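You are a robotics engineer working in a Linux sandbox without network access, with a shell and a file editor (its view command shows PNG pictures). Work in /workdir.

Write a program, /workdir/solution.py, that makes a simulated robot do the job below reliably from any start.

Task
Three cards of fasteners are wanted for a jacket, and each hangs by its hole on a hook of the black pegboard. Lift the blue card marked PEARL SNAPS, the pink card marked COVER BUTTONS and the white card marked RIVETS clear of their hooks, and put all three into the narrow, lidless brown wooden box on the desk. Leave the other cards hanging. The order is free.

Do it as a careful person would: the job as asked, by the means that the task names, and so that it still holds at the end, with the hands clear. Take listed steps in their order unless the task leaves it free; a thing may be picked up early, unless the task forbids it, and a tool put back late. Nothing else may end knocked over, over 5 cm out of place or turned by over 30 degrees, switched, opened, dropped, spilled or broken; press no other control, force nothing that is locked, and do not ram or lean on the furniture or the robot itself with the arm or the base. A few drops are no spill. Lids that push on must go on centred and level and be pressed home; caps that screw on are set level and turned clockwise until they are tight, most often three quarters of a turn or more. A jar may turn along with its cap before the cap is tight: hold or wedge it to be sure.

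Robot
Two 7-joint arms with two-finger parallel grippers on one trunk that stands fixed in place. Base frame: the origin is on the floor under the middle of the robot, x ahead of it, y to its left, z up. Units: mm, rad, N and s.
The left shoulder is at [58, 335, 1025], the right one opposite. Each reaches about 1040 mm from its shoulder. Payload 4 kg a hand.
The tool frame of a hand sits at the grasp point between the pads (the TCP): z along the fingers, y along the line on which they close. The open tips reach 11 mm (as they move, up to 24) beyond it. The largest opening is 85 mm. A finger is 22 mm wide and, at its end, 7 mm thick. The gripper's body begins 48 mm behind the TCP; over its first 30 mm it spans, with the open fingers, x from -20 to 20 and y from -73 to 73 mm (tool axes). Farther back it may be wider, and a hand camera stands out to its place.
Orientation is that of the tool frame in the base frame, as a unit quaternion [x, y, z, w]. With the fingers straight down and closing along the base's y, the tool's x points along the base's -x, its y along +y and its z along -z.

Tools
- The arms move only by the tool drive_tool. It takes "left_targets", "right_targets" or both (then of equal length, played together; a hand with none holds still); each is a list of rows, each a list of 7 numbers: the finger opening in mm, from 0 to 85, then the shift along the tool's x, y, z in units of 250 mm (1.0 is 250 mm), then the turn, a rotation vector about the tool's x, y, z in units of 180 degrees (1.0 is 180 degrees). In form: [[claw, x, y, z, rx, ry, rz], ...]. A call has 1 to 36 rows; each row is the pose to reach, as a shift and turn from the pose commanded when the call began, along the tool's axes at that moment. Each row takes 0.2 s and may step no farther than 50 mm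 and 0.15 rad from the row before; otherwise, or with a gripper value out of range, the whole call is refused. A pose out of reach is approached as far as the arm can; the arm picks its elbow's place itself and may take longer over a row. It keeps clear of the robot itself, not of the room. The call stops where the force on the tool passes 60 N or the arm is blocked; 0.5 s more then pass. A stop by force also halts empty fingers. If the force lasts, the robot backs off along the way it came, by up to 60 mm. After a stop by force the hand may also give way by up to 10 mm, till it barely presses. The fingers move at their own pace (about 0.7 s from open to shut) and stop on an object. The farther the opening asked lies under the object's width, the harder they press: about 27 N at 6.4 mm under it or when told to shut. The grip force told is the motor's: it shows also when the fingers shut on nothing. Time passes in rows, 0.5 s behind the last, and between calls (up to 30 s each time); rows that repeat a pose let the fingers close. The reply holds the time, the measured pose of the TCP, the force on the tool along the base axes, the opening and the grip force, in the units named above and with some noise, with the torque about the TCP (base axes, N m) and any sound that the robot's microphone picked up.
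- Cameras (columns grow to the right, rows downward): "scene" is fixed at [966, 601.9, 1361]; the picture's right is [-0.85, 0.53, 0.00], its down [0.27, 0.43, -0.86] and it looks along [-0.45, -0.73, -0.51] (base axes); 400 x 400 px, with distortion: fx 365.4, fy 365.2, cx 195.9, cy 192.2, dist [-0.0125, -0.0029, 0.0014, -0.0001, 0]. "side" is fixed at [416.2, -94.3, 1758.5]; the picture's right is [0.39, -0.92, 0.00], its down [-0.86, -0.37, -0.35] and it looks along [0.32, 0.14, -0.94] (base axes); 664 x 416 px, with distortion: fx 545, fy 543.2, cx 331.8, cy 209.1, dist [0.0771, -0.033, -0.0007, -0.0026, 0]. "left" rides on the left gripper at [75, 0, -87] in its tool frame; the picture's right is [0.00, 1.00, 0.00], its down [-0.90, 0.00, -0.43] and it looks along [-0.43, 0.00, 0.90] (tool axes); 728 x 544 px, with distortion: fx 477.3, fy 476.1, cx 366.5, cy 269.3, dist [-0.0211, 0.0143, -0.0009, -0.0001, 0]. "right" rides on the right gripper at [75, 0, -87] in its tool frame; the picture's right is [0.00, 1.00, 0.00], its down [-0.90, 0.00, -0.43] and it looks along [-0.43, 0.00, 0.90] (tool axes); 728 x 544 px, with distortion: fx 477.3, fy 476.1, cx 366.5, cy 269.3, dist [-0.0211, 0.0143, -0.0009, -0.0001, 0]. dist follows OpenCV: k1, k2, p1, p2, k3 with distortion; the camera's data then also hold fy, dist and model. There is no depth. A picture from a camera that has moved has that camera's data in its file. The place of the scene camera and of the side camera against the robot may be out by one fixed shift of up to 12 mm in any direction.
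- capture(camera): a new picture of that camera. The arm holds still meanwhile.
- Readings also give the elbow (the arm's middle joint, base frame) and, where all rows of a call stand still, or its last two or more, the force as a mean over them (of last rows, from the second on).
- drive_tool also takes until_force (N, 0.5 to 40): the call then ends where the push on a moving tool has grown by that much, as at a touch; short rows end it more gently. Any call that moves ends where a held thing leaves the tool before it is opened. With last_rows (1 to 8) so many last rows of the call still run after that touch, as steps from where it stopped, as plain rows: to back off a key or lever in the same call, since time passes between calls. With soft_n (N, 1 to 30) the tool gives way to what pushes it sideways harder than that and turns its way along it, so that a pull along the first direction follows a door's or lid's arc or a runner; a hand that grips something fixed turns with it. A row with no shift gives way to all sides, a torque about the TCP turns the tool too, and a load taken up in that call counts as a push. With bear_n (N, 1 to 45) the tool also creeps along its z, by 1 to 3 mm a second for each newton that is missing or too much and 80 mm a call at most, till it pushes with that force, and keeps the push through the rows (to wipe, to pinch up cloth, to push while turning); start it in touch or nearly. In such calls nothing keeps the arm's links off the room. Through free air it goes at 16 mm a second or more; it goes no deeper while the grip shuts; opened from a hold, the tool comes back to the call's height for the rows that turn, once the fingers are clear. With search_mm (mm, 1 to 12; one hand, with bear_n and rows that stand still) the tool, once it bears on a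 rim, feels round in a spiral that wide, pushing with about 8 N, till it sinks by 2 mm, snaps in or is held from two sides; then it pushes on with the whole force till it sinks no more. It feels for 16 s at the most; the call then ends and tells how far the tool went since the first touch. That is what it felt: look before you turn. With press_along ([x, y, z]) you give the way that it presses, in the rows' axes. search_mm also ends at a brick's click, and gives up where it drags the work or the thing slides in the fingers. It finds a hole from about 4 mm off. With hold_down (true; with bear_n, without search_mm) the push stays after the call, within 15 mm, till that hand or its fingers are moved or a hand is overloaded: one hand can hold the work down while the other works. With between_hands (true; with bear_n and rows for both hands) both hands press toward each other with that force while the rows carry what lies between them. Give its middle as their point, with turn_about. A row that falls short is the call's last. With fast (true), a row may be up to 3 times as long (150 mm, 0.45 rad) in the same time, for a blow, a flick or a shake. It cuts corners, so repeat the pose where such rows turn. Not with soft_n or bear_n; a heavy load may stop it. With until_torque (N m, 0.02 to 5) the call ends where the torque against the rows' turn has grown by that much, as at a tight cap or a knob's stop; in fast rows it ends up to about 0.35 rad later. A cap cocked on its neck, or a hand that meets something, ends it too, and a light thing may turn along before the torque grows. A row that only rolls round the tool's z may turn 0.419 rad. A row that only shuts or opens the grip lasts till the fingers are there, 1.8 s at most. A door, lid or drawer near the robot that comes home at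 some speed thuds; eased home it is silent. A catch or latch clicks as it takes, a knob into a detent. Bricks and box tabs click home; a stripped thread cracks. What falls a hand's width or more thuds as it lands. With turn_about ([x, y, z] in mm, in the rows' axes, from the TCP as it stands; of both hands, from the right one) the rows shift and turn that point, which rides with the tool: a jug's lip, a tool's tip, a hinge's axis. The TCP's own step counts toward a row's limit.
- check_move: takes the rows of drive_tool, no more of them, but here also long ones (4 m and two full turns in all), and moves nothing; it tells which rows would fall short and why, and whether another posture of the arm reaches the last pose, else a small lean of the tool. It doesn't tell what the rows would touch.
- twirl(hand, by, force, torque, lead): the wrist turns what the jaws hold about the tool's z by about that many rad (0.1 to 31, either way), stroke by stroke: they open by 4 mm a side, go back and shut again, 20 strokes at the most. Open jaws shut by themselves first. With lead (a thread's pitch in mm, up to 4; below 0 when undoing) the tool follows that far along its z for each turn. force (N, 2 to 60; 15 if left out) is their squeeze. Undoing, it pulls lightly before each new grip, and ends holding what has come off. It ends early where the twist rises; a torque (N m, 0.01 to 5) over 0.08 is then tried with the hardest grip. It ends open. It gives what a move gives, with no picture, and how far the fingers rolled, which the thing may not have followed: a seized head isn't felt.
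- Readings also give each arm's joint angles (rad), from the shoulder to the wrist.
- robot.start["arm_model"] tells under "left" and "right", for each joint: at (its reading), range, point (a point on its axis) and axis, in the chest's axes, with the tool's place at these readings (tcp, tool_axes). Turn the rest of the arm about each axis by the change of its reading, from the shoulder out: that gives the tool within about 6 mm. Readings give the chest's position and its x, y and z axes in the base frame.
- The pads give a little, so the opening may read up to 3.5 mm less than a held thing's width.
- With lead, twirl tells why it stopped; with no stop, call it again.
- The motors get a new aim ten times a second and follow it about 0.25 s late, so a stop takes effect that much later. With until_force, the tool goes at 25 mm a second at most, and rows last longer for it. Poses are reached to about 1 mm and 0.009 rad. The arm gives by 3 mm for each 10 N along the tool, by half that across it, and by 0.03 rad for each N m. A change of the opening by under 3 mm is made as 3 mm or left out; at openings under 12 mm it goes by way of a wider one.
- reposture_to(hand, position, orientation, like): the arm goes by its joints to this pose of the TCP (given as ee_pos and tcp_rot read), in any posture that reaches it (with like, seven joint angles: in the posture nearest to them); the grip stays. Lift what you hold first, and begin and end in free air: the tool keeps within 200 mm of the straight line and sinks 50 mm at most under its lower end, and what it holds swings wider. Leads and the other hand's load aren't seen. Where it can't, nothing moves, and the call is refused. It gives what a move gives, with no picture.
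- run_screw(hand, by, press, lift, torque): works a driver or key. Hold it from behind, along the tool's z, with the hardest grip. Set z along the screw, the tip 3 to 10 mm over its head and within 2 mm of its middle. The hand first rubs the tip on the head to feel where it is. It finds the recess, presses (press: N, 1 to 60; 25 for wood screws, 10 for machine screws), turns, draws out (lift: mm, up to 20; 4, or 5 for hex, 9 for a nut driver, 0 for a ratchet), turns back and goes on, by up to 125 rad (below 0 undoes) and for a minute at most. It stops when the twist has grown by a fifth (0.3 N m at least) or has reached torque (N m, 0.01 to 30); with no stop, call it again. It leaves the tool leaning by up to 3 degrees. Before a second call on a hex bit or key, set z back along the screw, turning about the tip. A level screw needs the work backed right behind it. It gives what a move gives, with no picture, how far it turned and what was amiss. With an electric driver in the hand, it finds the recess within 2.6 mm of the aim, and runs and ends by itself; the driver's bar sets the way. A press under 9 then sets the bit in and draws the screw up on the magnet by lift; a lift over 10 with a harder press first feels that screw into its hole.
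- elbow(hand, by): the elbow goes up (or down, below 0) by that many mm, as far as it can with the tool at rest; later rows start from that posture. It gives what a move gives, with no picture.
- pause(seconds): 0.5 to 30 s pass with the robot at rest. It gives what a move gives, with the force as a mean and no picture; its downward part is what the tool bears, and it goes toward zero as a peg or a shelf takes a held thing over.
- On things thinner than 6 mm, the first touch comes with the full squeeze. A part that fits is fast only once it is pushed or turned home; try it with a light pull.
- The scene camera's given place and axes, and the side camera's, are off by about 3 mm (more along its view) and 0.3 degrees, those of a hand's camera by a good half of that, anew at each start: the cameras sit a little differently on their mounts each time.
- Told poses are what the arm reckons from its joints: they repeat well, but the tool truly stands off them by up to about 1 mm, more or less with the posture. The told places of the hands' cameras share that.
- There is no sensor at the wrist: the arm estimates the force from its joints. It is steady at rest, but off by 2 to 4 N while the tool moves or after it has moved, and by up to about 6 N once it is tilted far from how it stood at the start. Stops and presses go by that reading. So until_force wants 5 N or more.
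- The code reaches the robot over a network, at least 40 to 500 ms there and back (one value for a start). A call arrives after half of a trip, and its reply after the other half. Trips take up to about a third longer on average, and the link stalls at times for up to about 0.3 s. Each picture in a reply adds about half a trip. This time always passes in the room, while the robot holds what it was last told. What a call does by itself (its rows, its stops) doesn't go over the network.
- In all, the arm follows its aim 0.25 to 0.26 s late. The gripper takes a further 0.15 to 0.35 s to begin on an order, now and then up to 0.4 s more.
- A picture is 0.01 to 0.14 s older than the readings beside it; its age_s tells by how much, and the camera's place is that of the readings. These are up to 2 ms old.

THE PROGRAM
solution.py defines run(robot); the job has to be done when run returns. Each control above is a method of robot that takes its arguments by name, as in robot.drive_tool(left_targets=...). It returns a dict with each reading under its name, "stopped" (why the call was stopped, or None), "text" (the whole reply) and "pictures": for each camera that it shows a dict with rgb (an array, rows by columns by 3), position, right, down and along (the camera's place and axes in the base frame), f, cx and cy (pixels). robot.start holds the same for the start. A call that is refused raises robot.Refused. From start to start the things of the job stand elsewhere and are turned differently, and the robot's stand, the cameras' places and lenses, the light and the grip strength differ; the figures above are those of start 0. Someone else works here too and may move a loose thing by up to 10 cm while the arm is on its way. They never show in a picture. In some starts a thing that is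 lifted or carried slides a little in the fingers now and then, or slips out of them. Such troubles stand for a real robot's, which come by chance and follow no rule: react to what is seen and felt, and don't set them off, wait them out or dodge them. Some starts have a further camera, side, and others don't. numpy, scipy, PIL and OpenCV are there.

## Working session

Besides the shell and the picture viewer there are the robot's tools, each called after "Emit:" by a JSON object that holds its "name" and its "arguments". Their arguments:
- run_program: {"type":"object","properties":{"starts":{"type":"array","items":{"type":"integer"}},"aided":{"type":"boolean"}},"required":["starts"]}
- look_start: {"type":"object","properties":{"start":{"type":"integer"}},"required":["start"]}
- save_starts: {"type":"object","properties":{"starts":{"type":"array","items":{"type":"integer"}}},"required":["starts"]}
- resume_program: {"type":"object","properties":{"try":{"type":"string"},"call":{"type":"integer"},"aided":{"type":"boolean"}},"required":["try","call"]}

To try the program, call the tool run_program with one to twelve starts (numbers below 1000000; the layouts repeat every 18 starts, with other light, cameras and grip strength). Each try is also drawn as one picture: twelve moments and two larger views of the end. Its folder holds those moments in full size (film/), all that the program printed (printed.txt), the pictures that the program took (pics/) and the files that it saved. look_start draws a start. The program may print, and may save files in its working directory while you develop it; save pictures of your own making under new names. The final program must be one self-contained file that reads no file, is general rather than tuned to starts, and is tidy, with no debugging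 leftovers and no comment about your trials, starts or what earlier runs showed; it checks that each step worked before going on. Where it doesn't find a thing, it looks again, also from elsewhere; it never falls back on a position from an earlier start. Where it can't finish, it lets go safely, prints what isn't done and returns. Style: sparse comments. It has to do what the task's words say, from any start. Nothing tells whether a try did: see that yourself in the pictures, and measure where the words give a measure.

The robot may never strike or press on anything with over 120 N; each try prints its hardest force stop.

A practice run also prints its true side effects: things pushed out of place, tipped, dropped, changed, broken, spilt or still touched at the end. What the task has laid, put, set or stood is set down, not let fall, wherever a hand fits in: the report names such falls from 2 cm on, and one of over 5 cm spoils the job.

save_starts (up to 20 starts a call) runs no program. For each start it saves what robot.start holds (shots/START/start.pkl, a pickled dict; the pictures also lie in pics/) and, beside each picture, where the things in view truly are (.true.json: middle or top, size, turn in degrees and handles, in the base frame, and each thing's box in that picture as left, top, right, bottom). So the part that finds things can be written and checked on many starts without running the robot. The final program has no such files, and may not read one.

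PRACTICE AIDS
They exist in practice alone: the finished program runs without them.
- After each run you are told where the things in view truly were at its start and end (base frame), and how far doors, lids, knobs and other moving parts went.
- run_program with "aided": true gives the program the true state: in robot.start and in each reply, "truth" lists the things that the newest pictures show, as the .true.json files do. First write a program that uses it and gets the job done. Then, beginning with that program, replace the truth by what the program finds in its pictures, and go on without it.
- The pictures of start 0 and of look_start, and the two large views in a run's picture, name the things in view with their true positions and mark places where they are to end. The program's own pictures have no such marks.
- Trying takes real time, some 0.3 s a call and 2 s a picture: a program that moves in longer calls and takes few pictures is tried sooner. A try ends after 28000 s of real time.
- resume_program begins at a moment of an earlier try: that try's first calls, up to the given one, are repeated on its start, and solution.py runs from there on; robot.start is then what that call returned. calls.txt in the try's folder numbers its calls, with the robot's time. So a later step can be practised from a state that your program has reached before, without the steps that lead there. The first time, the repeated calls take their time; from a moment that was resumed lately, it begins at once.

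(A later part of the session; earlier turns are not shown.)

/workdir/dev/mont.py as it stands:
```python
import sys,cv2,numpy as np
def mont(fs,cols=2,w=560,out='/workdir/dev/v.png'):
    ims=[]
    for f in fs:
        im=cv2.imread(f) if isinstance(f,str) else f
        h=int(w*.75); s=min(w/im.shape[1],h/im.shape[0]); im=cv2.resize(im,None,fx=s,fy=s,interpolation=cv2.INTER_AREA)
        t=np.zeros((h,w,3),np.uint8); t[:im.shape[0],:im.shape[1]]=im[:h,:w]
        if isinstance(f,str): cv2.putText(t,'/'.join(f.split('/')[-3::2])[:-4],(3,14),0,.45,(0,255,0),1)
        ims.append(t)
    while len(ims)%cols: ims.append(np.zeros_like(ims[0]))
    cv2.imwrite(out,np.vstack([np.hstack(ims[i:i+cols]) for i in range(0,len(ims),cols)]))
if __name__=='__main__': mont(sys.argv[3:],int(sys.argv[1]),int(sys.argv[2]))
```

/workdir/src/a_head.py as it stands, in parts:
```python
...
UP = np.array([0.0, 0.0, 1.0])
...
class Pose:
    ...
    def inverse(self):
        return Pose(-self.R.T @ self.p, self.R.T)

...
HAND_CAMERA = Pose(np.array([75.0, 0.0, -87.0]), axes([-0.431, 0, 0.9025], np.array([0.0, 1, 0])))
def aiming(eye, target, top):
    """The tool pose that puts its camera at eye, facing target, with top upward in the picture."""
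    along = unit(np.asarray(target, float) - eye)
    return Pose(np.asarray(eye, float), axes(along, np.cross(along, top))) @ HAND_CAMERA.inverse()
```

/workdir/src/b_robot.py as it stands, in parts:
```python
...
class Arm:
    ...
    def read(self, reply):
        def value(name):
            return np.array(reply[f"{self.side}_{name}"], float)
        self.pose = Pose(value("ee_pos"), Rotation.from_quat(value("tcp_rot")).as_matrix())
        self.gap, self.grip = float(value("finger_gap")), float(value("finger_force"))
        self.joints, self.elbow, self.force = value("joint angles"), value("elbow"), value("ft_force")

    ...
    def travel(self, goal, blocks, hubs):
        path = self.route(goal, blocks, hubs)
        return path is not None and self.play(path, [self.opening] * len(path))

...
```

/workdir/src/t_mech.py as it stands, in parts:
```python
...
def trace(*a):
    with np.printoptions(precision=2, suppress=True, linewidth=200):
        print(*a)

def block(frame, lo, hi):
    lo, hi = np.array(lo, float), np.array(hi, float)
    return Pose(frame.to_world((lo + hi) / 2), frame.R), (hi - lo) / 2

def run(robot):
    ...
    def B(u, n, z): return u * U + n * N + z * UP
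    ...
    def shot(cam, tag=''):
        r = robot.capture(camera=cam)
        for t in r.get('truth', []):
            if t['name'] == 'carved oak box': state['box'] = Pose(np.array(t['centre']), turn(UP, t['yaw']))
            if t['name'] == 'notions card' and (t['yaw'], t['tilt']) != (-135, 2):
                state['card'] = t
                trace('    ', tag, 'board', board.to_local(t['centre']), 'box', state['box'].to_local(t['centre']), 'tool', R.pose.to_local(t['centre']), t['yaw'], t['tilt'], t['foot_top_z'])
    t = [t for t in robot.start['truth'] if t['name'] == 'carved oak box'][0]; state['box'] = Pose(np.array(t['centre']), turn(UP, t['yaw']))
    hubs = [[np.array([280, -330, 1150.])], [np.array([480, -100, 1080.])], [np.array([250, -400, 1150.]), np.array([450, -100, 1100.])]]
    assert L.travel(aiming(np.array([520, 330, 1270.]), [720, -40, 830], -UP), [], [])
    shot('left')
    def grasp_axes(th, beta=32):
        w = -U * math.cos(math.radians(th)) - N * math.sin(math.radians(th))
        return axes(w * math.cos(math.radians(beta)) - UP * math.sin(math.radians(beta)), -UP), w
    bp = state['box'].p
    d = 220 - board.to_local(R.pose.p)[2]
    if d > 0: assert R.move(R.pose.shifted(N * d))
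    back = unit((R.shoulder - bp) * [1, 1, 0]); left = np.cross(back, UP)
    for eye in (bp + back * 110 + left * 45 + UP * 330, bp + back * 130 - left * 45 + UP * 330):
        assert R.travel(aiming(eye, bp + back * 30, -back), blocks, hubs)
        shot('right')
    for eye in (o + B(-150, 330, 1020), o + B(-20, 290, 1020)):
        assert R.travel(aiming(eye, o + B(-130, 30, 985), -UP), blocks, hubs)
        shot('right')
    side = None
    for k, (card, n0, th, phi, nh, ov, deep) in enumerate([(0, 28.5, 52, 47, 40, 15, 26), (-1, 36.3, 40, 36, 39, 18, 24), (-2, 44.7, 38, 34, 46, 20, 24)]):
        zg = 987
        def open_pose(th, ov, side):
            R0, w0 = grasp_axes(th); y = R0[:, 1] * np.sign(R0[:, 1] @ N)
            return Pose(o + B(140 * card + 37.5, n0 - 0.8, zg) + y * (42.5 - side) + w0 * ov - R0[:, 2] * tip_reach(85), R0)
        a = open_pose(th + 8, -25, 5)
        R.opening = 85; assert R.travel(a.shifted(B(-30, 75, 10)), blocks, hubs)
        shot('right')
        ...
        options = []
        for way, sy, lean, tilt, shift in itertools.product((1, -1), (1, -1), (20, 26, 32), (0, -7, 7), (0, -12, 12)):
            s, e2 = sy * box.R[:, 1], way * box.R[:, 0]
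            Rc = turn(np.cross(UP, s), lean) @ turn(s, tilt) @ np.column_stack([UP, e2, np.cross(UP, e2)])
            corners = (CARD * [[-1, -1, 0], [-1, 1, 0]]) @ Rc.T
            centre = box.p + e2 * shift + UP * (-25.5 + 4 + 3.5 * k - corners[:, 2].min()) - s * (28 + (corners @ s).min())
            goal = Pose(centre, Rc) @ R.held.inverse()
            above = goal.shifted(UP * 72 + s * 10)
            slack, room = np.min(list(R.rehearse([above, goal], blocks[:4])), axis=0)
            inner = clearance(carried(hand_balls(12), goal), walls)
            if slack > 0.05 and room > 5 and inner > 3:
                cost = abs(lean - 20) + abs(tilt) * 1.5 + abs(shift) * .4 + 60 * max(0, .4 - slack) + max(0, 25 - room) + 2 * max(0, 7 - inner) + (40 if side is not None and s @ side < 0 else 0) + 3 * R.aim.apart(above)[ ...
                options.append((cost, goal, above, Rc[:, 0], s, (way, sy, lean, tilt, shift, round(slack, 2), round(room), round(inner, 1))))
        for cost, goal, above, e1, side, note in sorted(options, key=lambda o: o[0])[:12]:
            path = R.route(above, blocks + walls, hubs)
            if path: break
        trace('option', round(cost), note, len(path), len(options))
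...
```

```bash
cd /workdir && python3 - <<'E'
import re
prev=set()
for l in open('runs/008_start5/printed.txt'):
    l=l.rstrip()
    if l.startswith('right') or l.startswith('left'):
        m=re.match(r'(\w+) ([\d.]+) (\[.*?\]) off (\S+ \S+) \[.*?\] (sw \S+) (.*)',l); print(m[1][0],m[2],m[4],m[5],re.sub(' +',' ',m[6]))
    elif 'board' in l:
        k=l.split('board')[1].split('box')[0]
        if k in prev and ' 90 ' in l: continue
        prev.add(k); print(re.sub(' +',' ',l))
    else: print(l)
E
ls runs/008_start5/pics | grep png | tr '\n' ' '
```

```text
l 4.7 0.5 0.006 sw -0.01 [ 0.1 0.8 -0.5] 85.0 0.1
l 9.3 0.5 0.008 sw -0.27 [-0.3 0.1 0.1] 85.0 0.0
r 11.5 0.3 0.003 sw 0.02 [-1.7 0.4 0.9] 85.0 0.1
r 16.6 0.7 0.004 sw 0.04 [-1.3 -0.2 2.1] 85.0 0.0
r 18.8 0.7 0.006 sw 0.17 [-0.2 -1.4 1.4] 85.0 0.0
r 20.9 0.7 0.005 sw 0.35 [-0.6 -0.6 2.2] 85.0 0.0
r 26.2 0.7 0.003 sw 0.34 [-2.2 1.2 -1.2] 85.0 0.1
r 28.3 0.7 0.004 sw 0.23 [2.4 0.1 0.8] 85.0 0.0
r 30.1 1.0 0.007 sw 0.16 [1. 0.4 0.6] 85.0 0.1
r 32.3 0.8 0.004 sw 0.14 [1.4 0. 1.9] 85.0 0.1
r 34.5 0.6 0.004 sw 0.15 [2. 0.3 1.4] 85.0 0.0
r 39.5 0.3 0.003 sw 0.15 [ 2. -0.1 1.5] 10.1 0.0
 caged board [ -6.38 1011. 32.02] box [-75.35 308.05 218. ] tool [-31.94 -0.49 29.86] -178.0 7 [945.0, 1077.0]
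r 41.4 2.3 0.011 sw 0.15 [-0.4 -2.9 1.5] 3.1 24.0
 closed board [ -4.25 1012. 31.31] box [-75.21 310.28 219. ] tool [-33.07 -0.37 28.82] 178.0 4 [944.0, 1079.0]
r 44.4 0.3 0.003 sw 0.12 [1.1 0. 0.6] 2.7 24.4
r 45.8 0.6 0.002 sw 0.14 [0.7 0.4 2.5] 2.7 23.6
r 47.9 0.7 0.005 sw 0.35 [2.5 0.6 0.7] 2.7 23.6
 board [-265.18 1002. 215.87] box [ -1.84 -0.78 209. ] tool [-32.79 -0.41 29.13] 180.0 4 [935.0, 1070.0]
 held board [-265.18 1002. 215.87] box [ -1.84 -0.78 209. ] tool [-32.79 -0.41 29.13] 180.0 4 [935.0, 1070.0]
option 8 (1, 1, 20, 0, 0, np.float64(0.48), 91, np.float64(13.7)) 28 33
r 54.3 0.5 0.005 sw 0.27 [ 0.6 -0.6 0.9] 2.7 24.0
r 56.5 0.9 0.004 sw 0.31 [0.1 0.8 1.3] 2.7 23.8
 board [-272.25 871. 215.87] box [-4.49 -7.34 78. ] tool [-33.11 0.03 37.59] -126.0 94 [831.0, 912.0]
r 59.0 0.6 0.006 sw 0.24 [ 0.8 -0.2 2.2] 2.7 23.8
r 60.6 5.4 0.006 sw 0.23 [ 4.2 -1.9 7. ] 3.1 23.7
 down board [-281.44 806. 217.99] box [ -5.97 -16.66 13. ] tool [-33.28 -0.37 35.48] -118.0 92 [768.0, 843.0]
r 62.7 5.2 0.007 sw 0.23 [2.4 0. 2. ] 12.1 0.1
 open board [-280.03 803. 217.99] box [ -5.44 -15.34 10. ] tool [-34.75 1.92 37.1 ] -114.0 90 [768.0, 838.0]
r 65.7 0.3 0.004 sw 0.24 [1.8 0.6 0.5] 12.1 0.0
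r 67.1 0.6 0.003 sw 0.29 [-0.6 -0.5 2.1] 12.1 0.0
 away board [-265.88 785. 212.33] box [-5.38 -0.11 -8. ] tool [-92.54 37.98 135.75] -113.0 90 [768.0, 803.0]
r 73.1 0.5 0.004 sw 0.22 [2. 0. 0.7] 84.6 0.0
r 75.3 0.5 0.004 sw 0.17 [ 1.4 -1.3 0.9] 84.6 0.1
r 77.5 0.7 0.005 sw 0.15 [0.2 0.3 1.8] 84.6 0.0
r 79.8 1.0 0.003 sw 0.20 [2.1 0.4 1.5] 84.6 0.0
r 84.8 0.5 0.004 sw 0.23 [2.5 1.3 1.4] 9.8 0.1
 caged board [-142.14 1011. 37.68] box [-120.97 180.05 218. ] tool [-28.76 0.28 24.66] -166.0 4 [945.0, 1078.0]
r 86.7 0.7 0.008 sw 0.23 [ 1.6 -0.8 1.9] 3.1 23.7
 closed board [-140.73 1012. 37.68] box [-120.44 181.36 219. ] tool [-29.26 0.24 23.51] -171.0 2 [945.0, 1078.0]
r 89.7 0.4 0.004 sw 0.21 [1.6 1.6 1.3] 2.7 23.6
r 91.1 1.0 0.001 sw 0.19 [ 1.3 -0.7 1.4] 2.7 23.6
r 92.7 0.9 0.005 sw 0.24 [1.2 0.6 1.9] 2.7 24.1
 board [-260.23 1002. 220.82] box [ 4.6 1.95 209. ] tool [-29.46 0.12 22.57] -180.0 2 [935.0, 1068.0]
 held board [-260.93 1002. 220.11] box [ 3.68 1.56 209. ] tool [-29.99 0.12 23.42] -180.0 2 [935.0, 1068.0]
option 8 (1, 1, 20, 0, 0, np.float64(0.48), 91, np.float64(10.5)) 28 32
r 98.8 0.5 0.004 sw 0.17 [ 0. -1.5 0.5] 2.7 23.7
r 101.0 0.6 0.001 sw 0.16 [0.7 0.9 0.9] 2.7 23.8
 board [-270.13 881. 217.99] box [-1.73 -6.17 88. ] tool [-28.93 -0.83 25.35] -123.0 93 [841.0, 920.0]
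r 103.5 0.8 0.003 sw 0.09 [-0.2 -0.7 1.4] 2.7 23.4
r 105.1 2.8 0.009 sw 0.09 [ 1.1 -1. 5.2] 3.1 23.5
 down board [-280.03 812. 222.23] box [ -1.5 -16.93 19. ] tool [-29.27 -0.54 25.53] -122.0 93 [773.0, 851.0]
r 106.9 0.3 0.005 sw 0.08 [ 1. -0.2 1.5] 12.1 0.1
 open board [-280.03 806. 220.82] box [ -2.81 -16.4 13. ] tool [-29.72 0.42 28.79] -113.0 90 [772.0, 840.0]
r 110.0 0.4 0.003 sw 0.11 [-1.2 -0.1 0.8] 12.1 0.0
r 111.3 1.0 0.005 sw 0.18 [0.1 0.3 0.6] 12.1 0.0
 away board [-264.47 789. 215.16] box [-2.23 0.14 -4. ] tool [-92.06 38.11 129. ] -113.0 90 [771.0, 806.0]
r 117.3 0.4 0.005 sw 0.25 [-1.9 2.5 1.2] 85.0 0.1
r 119.5 0.4 0.002 sw 0.21 [-0.9 0.5 1.7] 85.0 0.0
r 121.8 0.1 0.004 sw 0.19 [ 1.5 -0.2 1.3] 85.0 0.0
r 124.0 0.4 0.005 sw 0.20 [ 0.8 -0.3 2.3] 85.0 0.0
r 129.0 0.3 0.004 sw 0.24 [0.8 0. 1.6] 9.0 0.1
 caged board [-280.03 1012. 45.45] box [-165.41 49.29 219. ] tool [-28.42 -0.44 23.1 ] -165.0 4 [944.0, 1079.0]
r 130.8 0.6 0.005 sw 0.24 [ 0. -1.6 1.6] 3.1 23.2
 closed board [-280.03 1012. 45.45] box [-165.41 49.29 219. ] tool [-28.56 0.08 23.27] -169.0 3 [945.0, 1079.0]
r 133.5 0.4 0.004 sw 0.23 [ 0.2 -1.7 2.2] 2.7 23.4
r 135.0 0.8 0.004 sw 0.22 [ 1.7 -0.6 3. ] 2.7 24.5
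r 136.7 0.8 0.004 sw 0.23 [0.2 1.2 2.8] 2.7 23.9
 board [-259.52 996. 220.11] box [ 4.21 2.87 203. ] tool [-23.85 -0.42 26.84] 180.0 8 [927.0, 1066.0]
 held board [-260.23 997. 220.82] box [ 4.6 1.95 204. ] tool [-24.7 0.59 26.31] 180.0 8 [927.0, 1066.0]
option 8 (1, 1, 20, 0, 0, np.float64(0.49), 93, np.float64(11.8)) 28 35
r 142.9 1.1 0.003 sw 0.17 [ 0.4 -1.3 2.3] 2.7 24.1
r 145.2 1.1 0.003 sw 0.15 [ 0.2 -1.2 1.4] 2.7 23.8
 board [-270.83 884. 217.28] box [-2.65 -6.56 91. ] tool [-22.56 -0.45 29.22] -142.0 100 [838.0, 930.0]
r 147.7 0.7 0.001 sw 0.09 [1.4 0.2 1. ] 2.7 23.2
r 149.2 6.2 0.007 sw 0.08 [ 1.1 -2.1 7.2] 3.1 24.5
 down board [-281.44 819. 219.4 ] box [ -4.66 -17.19 26. ] tool [-23.35 -0.88 28.07] -136.0 98 [775.0, 863.0]
r 151.8 6.1 0.009 sw 0.08 [-0.1 -0.6 1.2] 12.1 0.1
 open board [-283.56 810. 214.45] box [-10.04 -17.3 17. ] tool [-23.11 2.36 37.88] -113.0 90 [775.0, 845.0]
r 154.8 0.4 0.005 sw 0.10 [0.4 0.2 0.9] 12.1 0.0
r 156.2 0.3 0.004 sw 0.17 [ 0.6 -0.9 0.4] 12.1 0.1
 away board [-267.3 792. 208.09] box [-9.85 0.17 -1. ] tool [-81.25 38.99 134.91] -113.0 90 [775.0, 810.0]
000_left.png 000_right.png 000_scene.png 000_side.png 004_left.png 009_right.png 011_right.png 014_right.png 016_right.png 018_right.png 022_right.png 025_right.png 027_right.png 032_right.png 033_left.png 037_right.png 041_right.png 043_right.png 047_right.png 048_left.png 052_right.png 056_right.png 059_right.png 061_right.png 066_right.png 067_left.png 071_right.png 075_right.png 077_right.png 081_right.png 082_left.png 086_right.png 090_right.png 092_right.png 095_right.png 099_right.png 100_left.png 104_right.png 107_right.png 110_right.png 113_right.png 114_left.png 
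```

View /workdir/runs/008_start5/film.png

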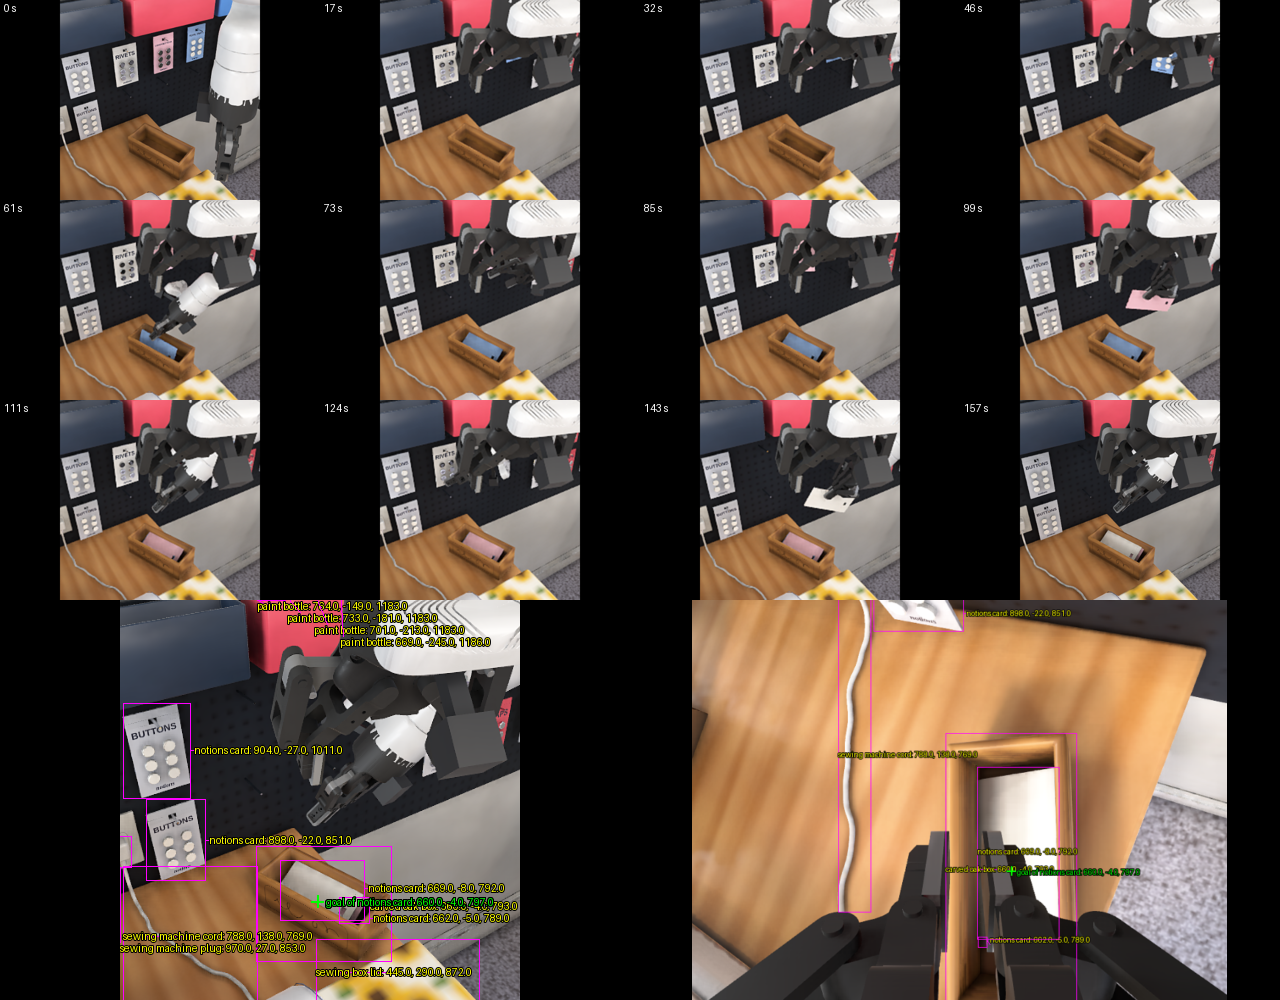

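```bash
cd /workdir/runs/008_start5/pics && python3 /workdir/dev/mont.py 3 500 004_left.png 009_right.png 011_right.png 014_right.png 016_right.png 018_right.png 022_right.png 025_right.png 027_right.png && cp /workdir/dev/v.png /workdir/dev/v1.png && python3 /workdir/dev/mont.py 3 500 032_right.png 033_left.png 037_right.png 041_right.png 047_right.png 048_left.png 100_left.png 104_right.png 114_left.png
```

```text
(no output)
```

View /workdir/dev/v1.png

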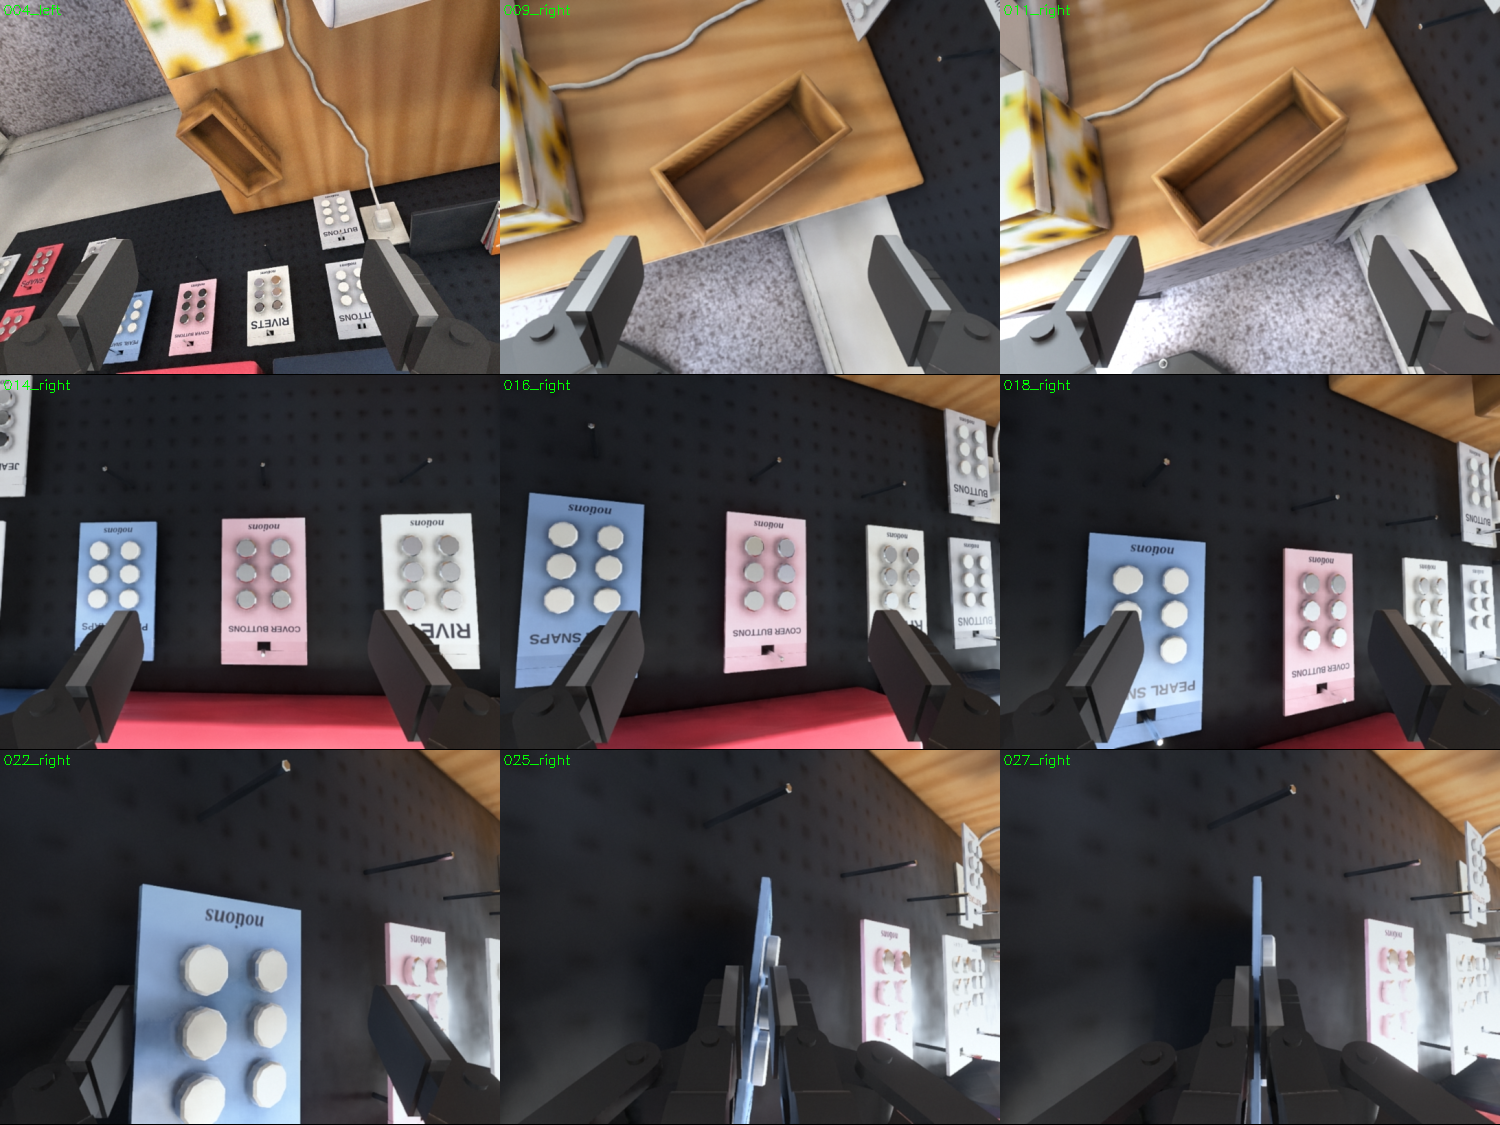

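View /workdir/dev/v.png

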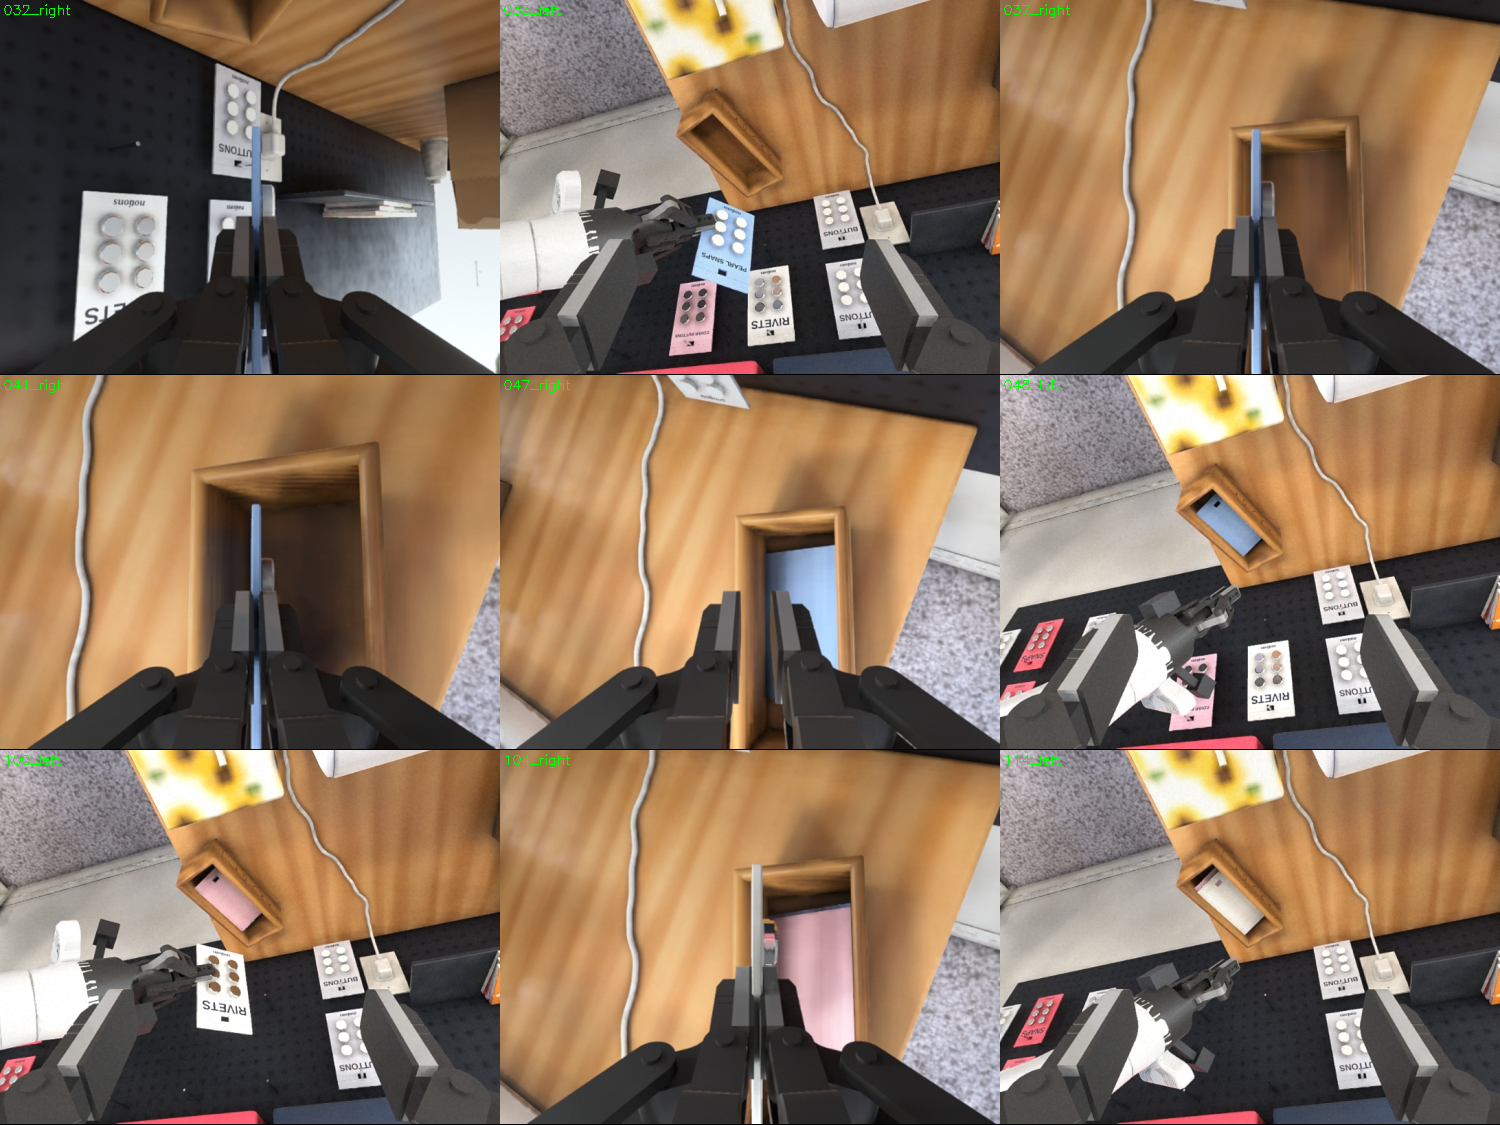

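```bash
cd /workdir && python3 - <<'E'
s=open('src/t_mech.py').read()
s=s.replace("assert L.travel(aiming(np.array([520, 330, 1270.]), [720, -40, 830], -UP), [], [])","assert L.travel(aiming(np.array([540, 370, 1290.]), [715, -60, 860], UP), [], [])\n    blocks.insert(0, block(L.pose, [-60, -75, -330], [105, 75, 15])); trace('left', L.pose.p, L.joints)")
s=s.replace("blocks[:4]","blocks[:5]")
a=s.index("    for eye in (bp + back * 110"); b=s.index("    side = None")
s=s[:a]+'''    for eye in (bp + back * 120 + UP * 300,):
        assert R.travel(aiming(eye, bp + back * 25, -back), blocks, hubs)
        shot('right')
    for eye in (o + B(-170, 350, 1020), o + B(40, 310, 1020)):
        assert R.travel(aiming(eye, o + B(-130, 35, 1050), -UP), blocks, hubs)
        shot('right')
    #LOOKEND
'''+s[b:]
open('src/t_mech.py','w').write(s)
E
cat src/a_head.py src/b_robot.py src/t_mech.py > solution.py; python3 dev/fake.py q $(seq 0 17) | cut -c1-90;  python3 dev/fake.py v 0 | head -3
```

```text
0 ok 111 2.1 (7, (-1, -1, 20, 0, 0, (0.52), 122, (7.9)), 29, 23) (7, (-1, -1, 20, 0, 0, (0
1 ok 117 2.1 (6, (-1, -1, 20, 0, 0, (0.53), 48, (7.9)), 33, 23) (6, (-1, -1, 20, 0, 0, (0.
2 ok 99 1.7 (11, (-1, 1, 20, 0, 0, (0.34), 41, (7.9)), 18, 21) (10, (-1, 1, 20, 0, 0, (0.3
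3 ok 111 2.1 (7, (-1, -1, 20, 0, 0, (0.71), 115, (7.9)), 30, 21) (7, (-1, -1, 20, 0, 0, (0
4 ok 116 2.1 (11, (1, 1, 20, 0, 0, (0.31), 65, (7.9)), 32, 24) (12, (1, 1, 20, 0, 0, (0.31
5 ok 112 2.0 (8, (1, 1, 20, 0, 0, (0.48), 92, (7.9)), 28, 32) (8, (1, 1, 20, 0, 0, (0.48),
6 ok 114 2.1 (7, (1, 1, 20, 0, 0, (0.8), 65, (7.9)), 30, 21) (7, (1, 1, 20, 0, 0, (0.79), 
7 ok 120 2.0 (29, (1, 1, 26, -7, 0, (0.28), 36, (11.4)), 36, 13) (29, (1, 1, 26, -7, 0, (0
8 ok 113 2.1 (7, (1, 1, 20, 0, 0, (0.55), 131, (7.9)), 31, 35) (7, (1, 1, 20, 0, 0, (0.56)
9 ok 112 1.9 (9, (1, 1, 20, 0, 0, (0.38), 153, (7.9)), 27, 34) (9, (1, 1, 20, 0, 0, (0.38)
10 ok 98 1.8 (44, (-1, 1, 32, 7, 0, (0.48), 15, (4.5)), 17, 3) (39, (-1, 1, 32, 7, 0, (0.4
11 ok 113 2.1 (7, (-1, -1, 20, 0, 0, (0.67), 76, (7.9)), 29, 21) (7, (-1, -1, 20, 0, 0, (0
12 ok 101 1.8 (8, (1, -1, 20, 0, 0, (0.63), 90, (7.9)), 20, 30) (8, (1, -1, 20, 0, 0, (0.6
13 ok 96 1.8 (5, (-1, 1, 20, 0, 0, (0.52), 63, (7.9)), 14, 27) (5, (-1, 1, 20, 0, 0, (0.51
14 ok 116 2.1 (6, (-1, -1, 20, 0, 0, (0.59), 116, (7.9)), 33, 35) (6, (-1, -1, 20, 0, 0, (
15 ok 106 1.8 (9, (1, -1, 20, 0, 0, (0.64), 68, (7.9)), 22, 33) (9, (1, -1, 20, 0, 0, (0.6
16 ok 112 1.9 (8, (-1, -1, 20, 0, 0, (0.43), 66, (7.9)), 28, 21) (8, (-1, -1, 20, 0, 0, (0
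17 ok 116 2.1 (6, (1, 1, 20, 0, 0, (0.57), 29, (7.9)), 32, 21) (6, (1, 1, 20, 0, 0, (0.57)
left 4.1 [ 562.92  313.69 1192.54] off 0.0 0.000 [-0.96  0.49 -0.58  1.53 -1.03  1.41  1.91] sw 0.30 [0. 0. 0.] 85.0 0.0 
left [ 562.92  313.69 1192.54] [-0.96  0.49 -0.58  1.53 -1.03  1.41  1.91]
      board [  21.63 1026.45  309.27] box [ -62.41 -344.1   233.45] tool [-26.  -0.  23.] 0 0 0Exception ignored on flushing sys.stdout:
BrokenPipeError: [Errno 32] Broken pipe
```

```bash
cd /workdir && python3 - <<'E'
s=open('src/t_mech.py').read()
s=s[:s.index("    #LOOKEND")]+'''    for card, n0, th in [(0, 28.5, 52), (-2, 44.7, 38)]:
        R0 = grasp_axes(th + 8)[0]
        look = Pose(o + B(140 * card, n0, 1011) - 235 * (R0 @ HAND_CAMERA.R)[:, 2], R0 @ HAND_CAMERA.R) @ HAND_CAMERA.inverse()
        assert R.travel(look, blocks, hubs)
        shot('right')
'''
s=s.replace("        print(*a)","        print(*a, file=open('log.txt', 'a'))")
open('src/t_look.py','w').write(s)
E
cat src/a_head.py src/b_robot.py src/t_look.py > solution.py; python3 dev/fake.py q $(seq 0 17) | cut -c1-90 | tr '\n' ';'
```

```text
0 ok 19 0.5;1 ok 22 0.5;2 ok 22 0.5;3 ok 19 0.5;4 ok 22 0.5;5 ok 21 0.5;6 ok 22 0.5;7 ok 21 0.5;8 ok 19 0.5;9 ok 22 0.5;10 ok 21 0.5;11 ok 22 0.5;12 ok 22 0.5;13 ok 22 0.5;14 ok 22 0.5;15 ok 22 0.5;16 ok 22 0.5;17 ok 21 0.5;
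```

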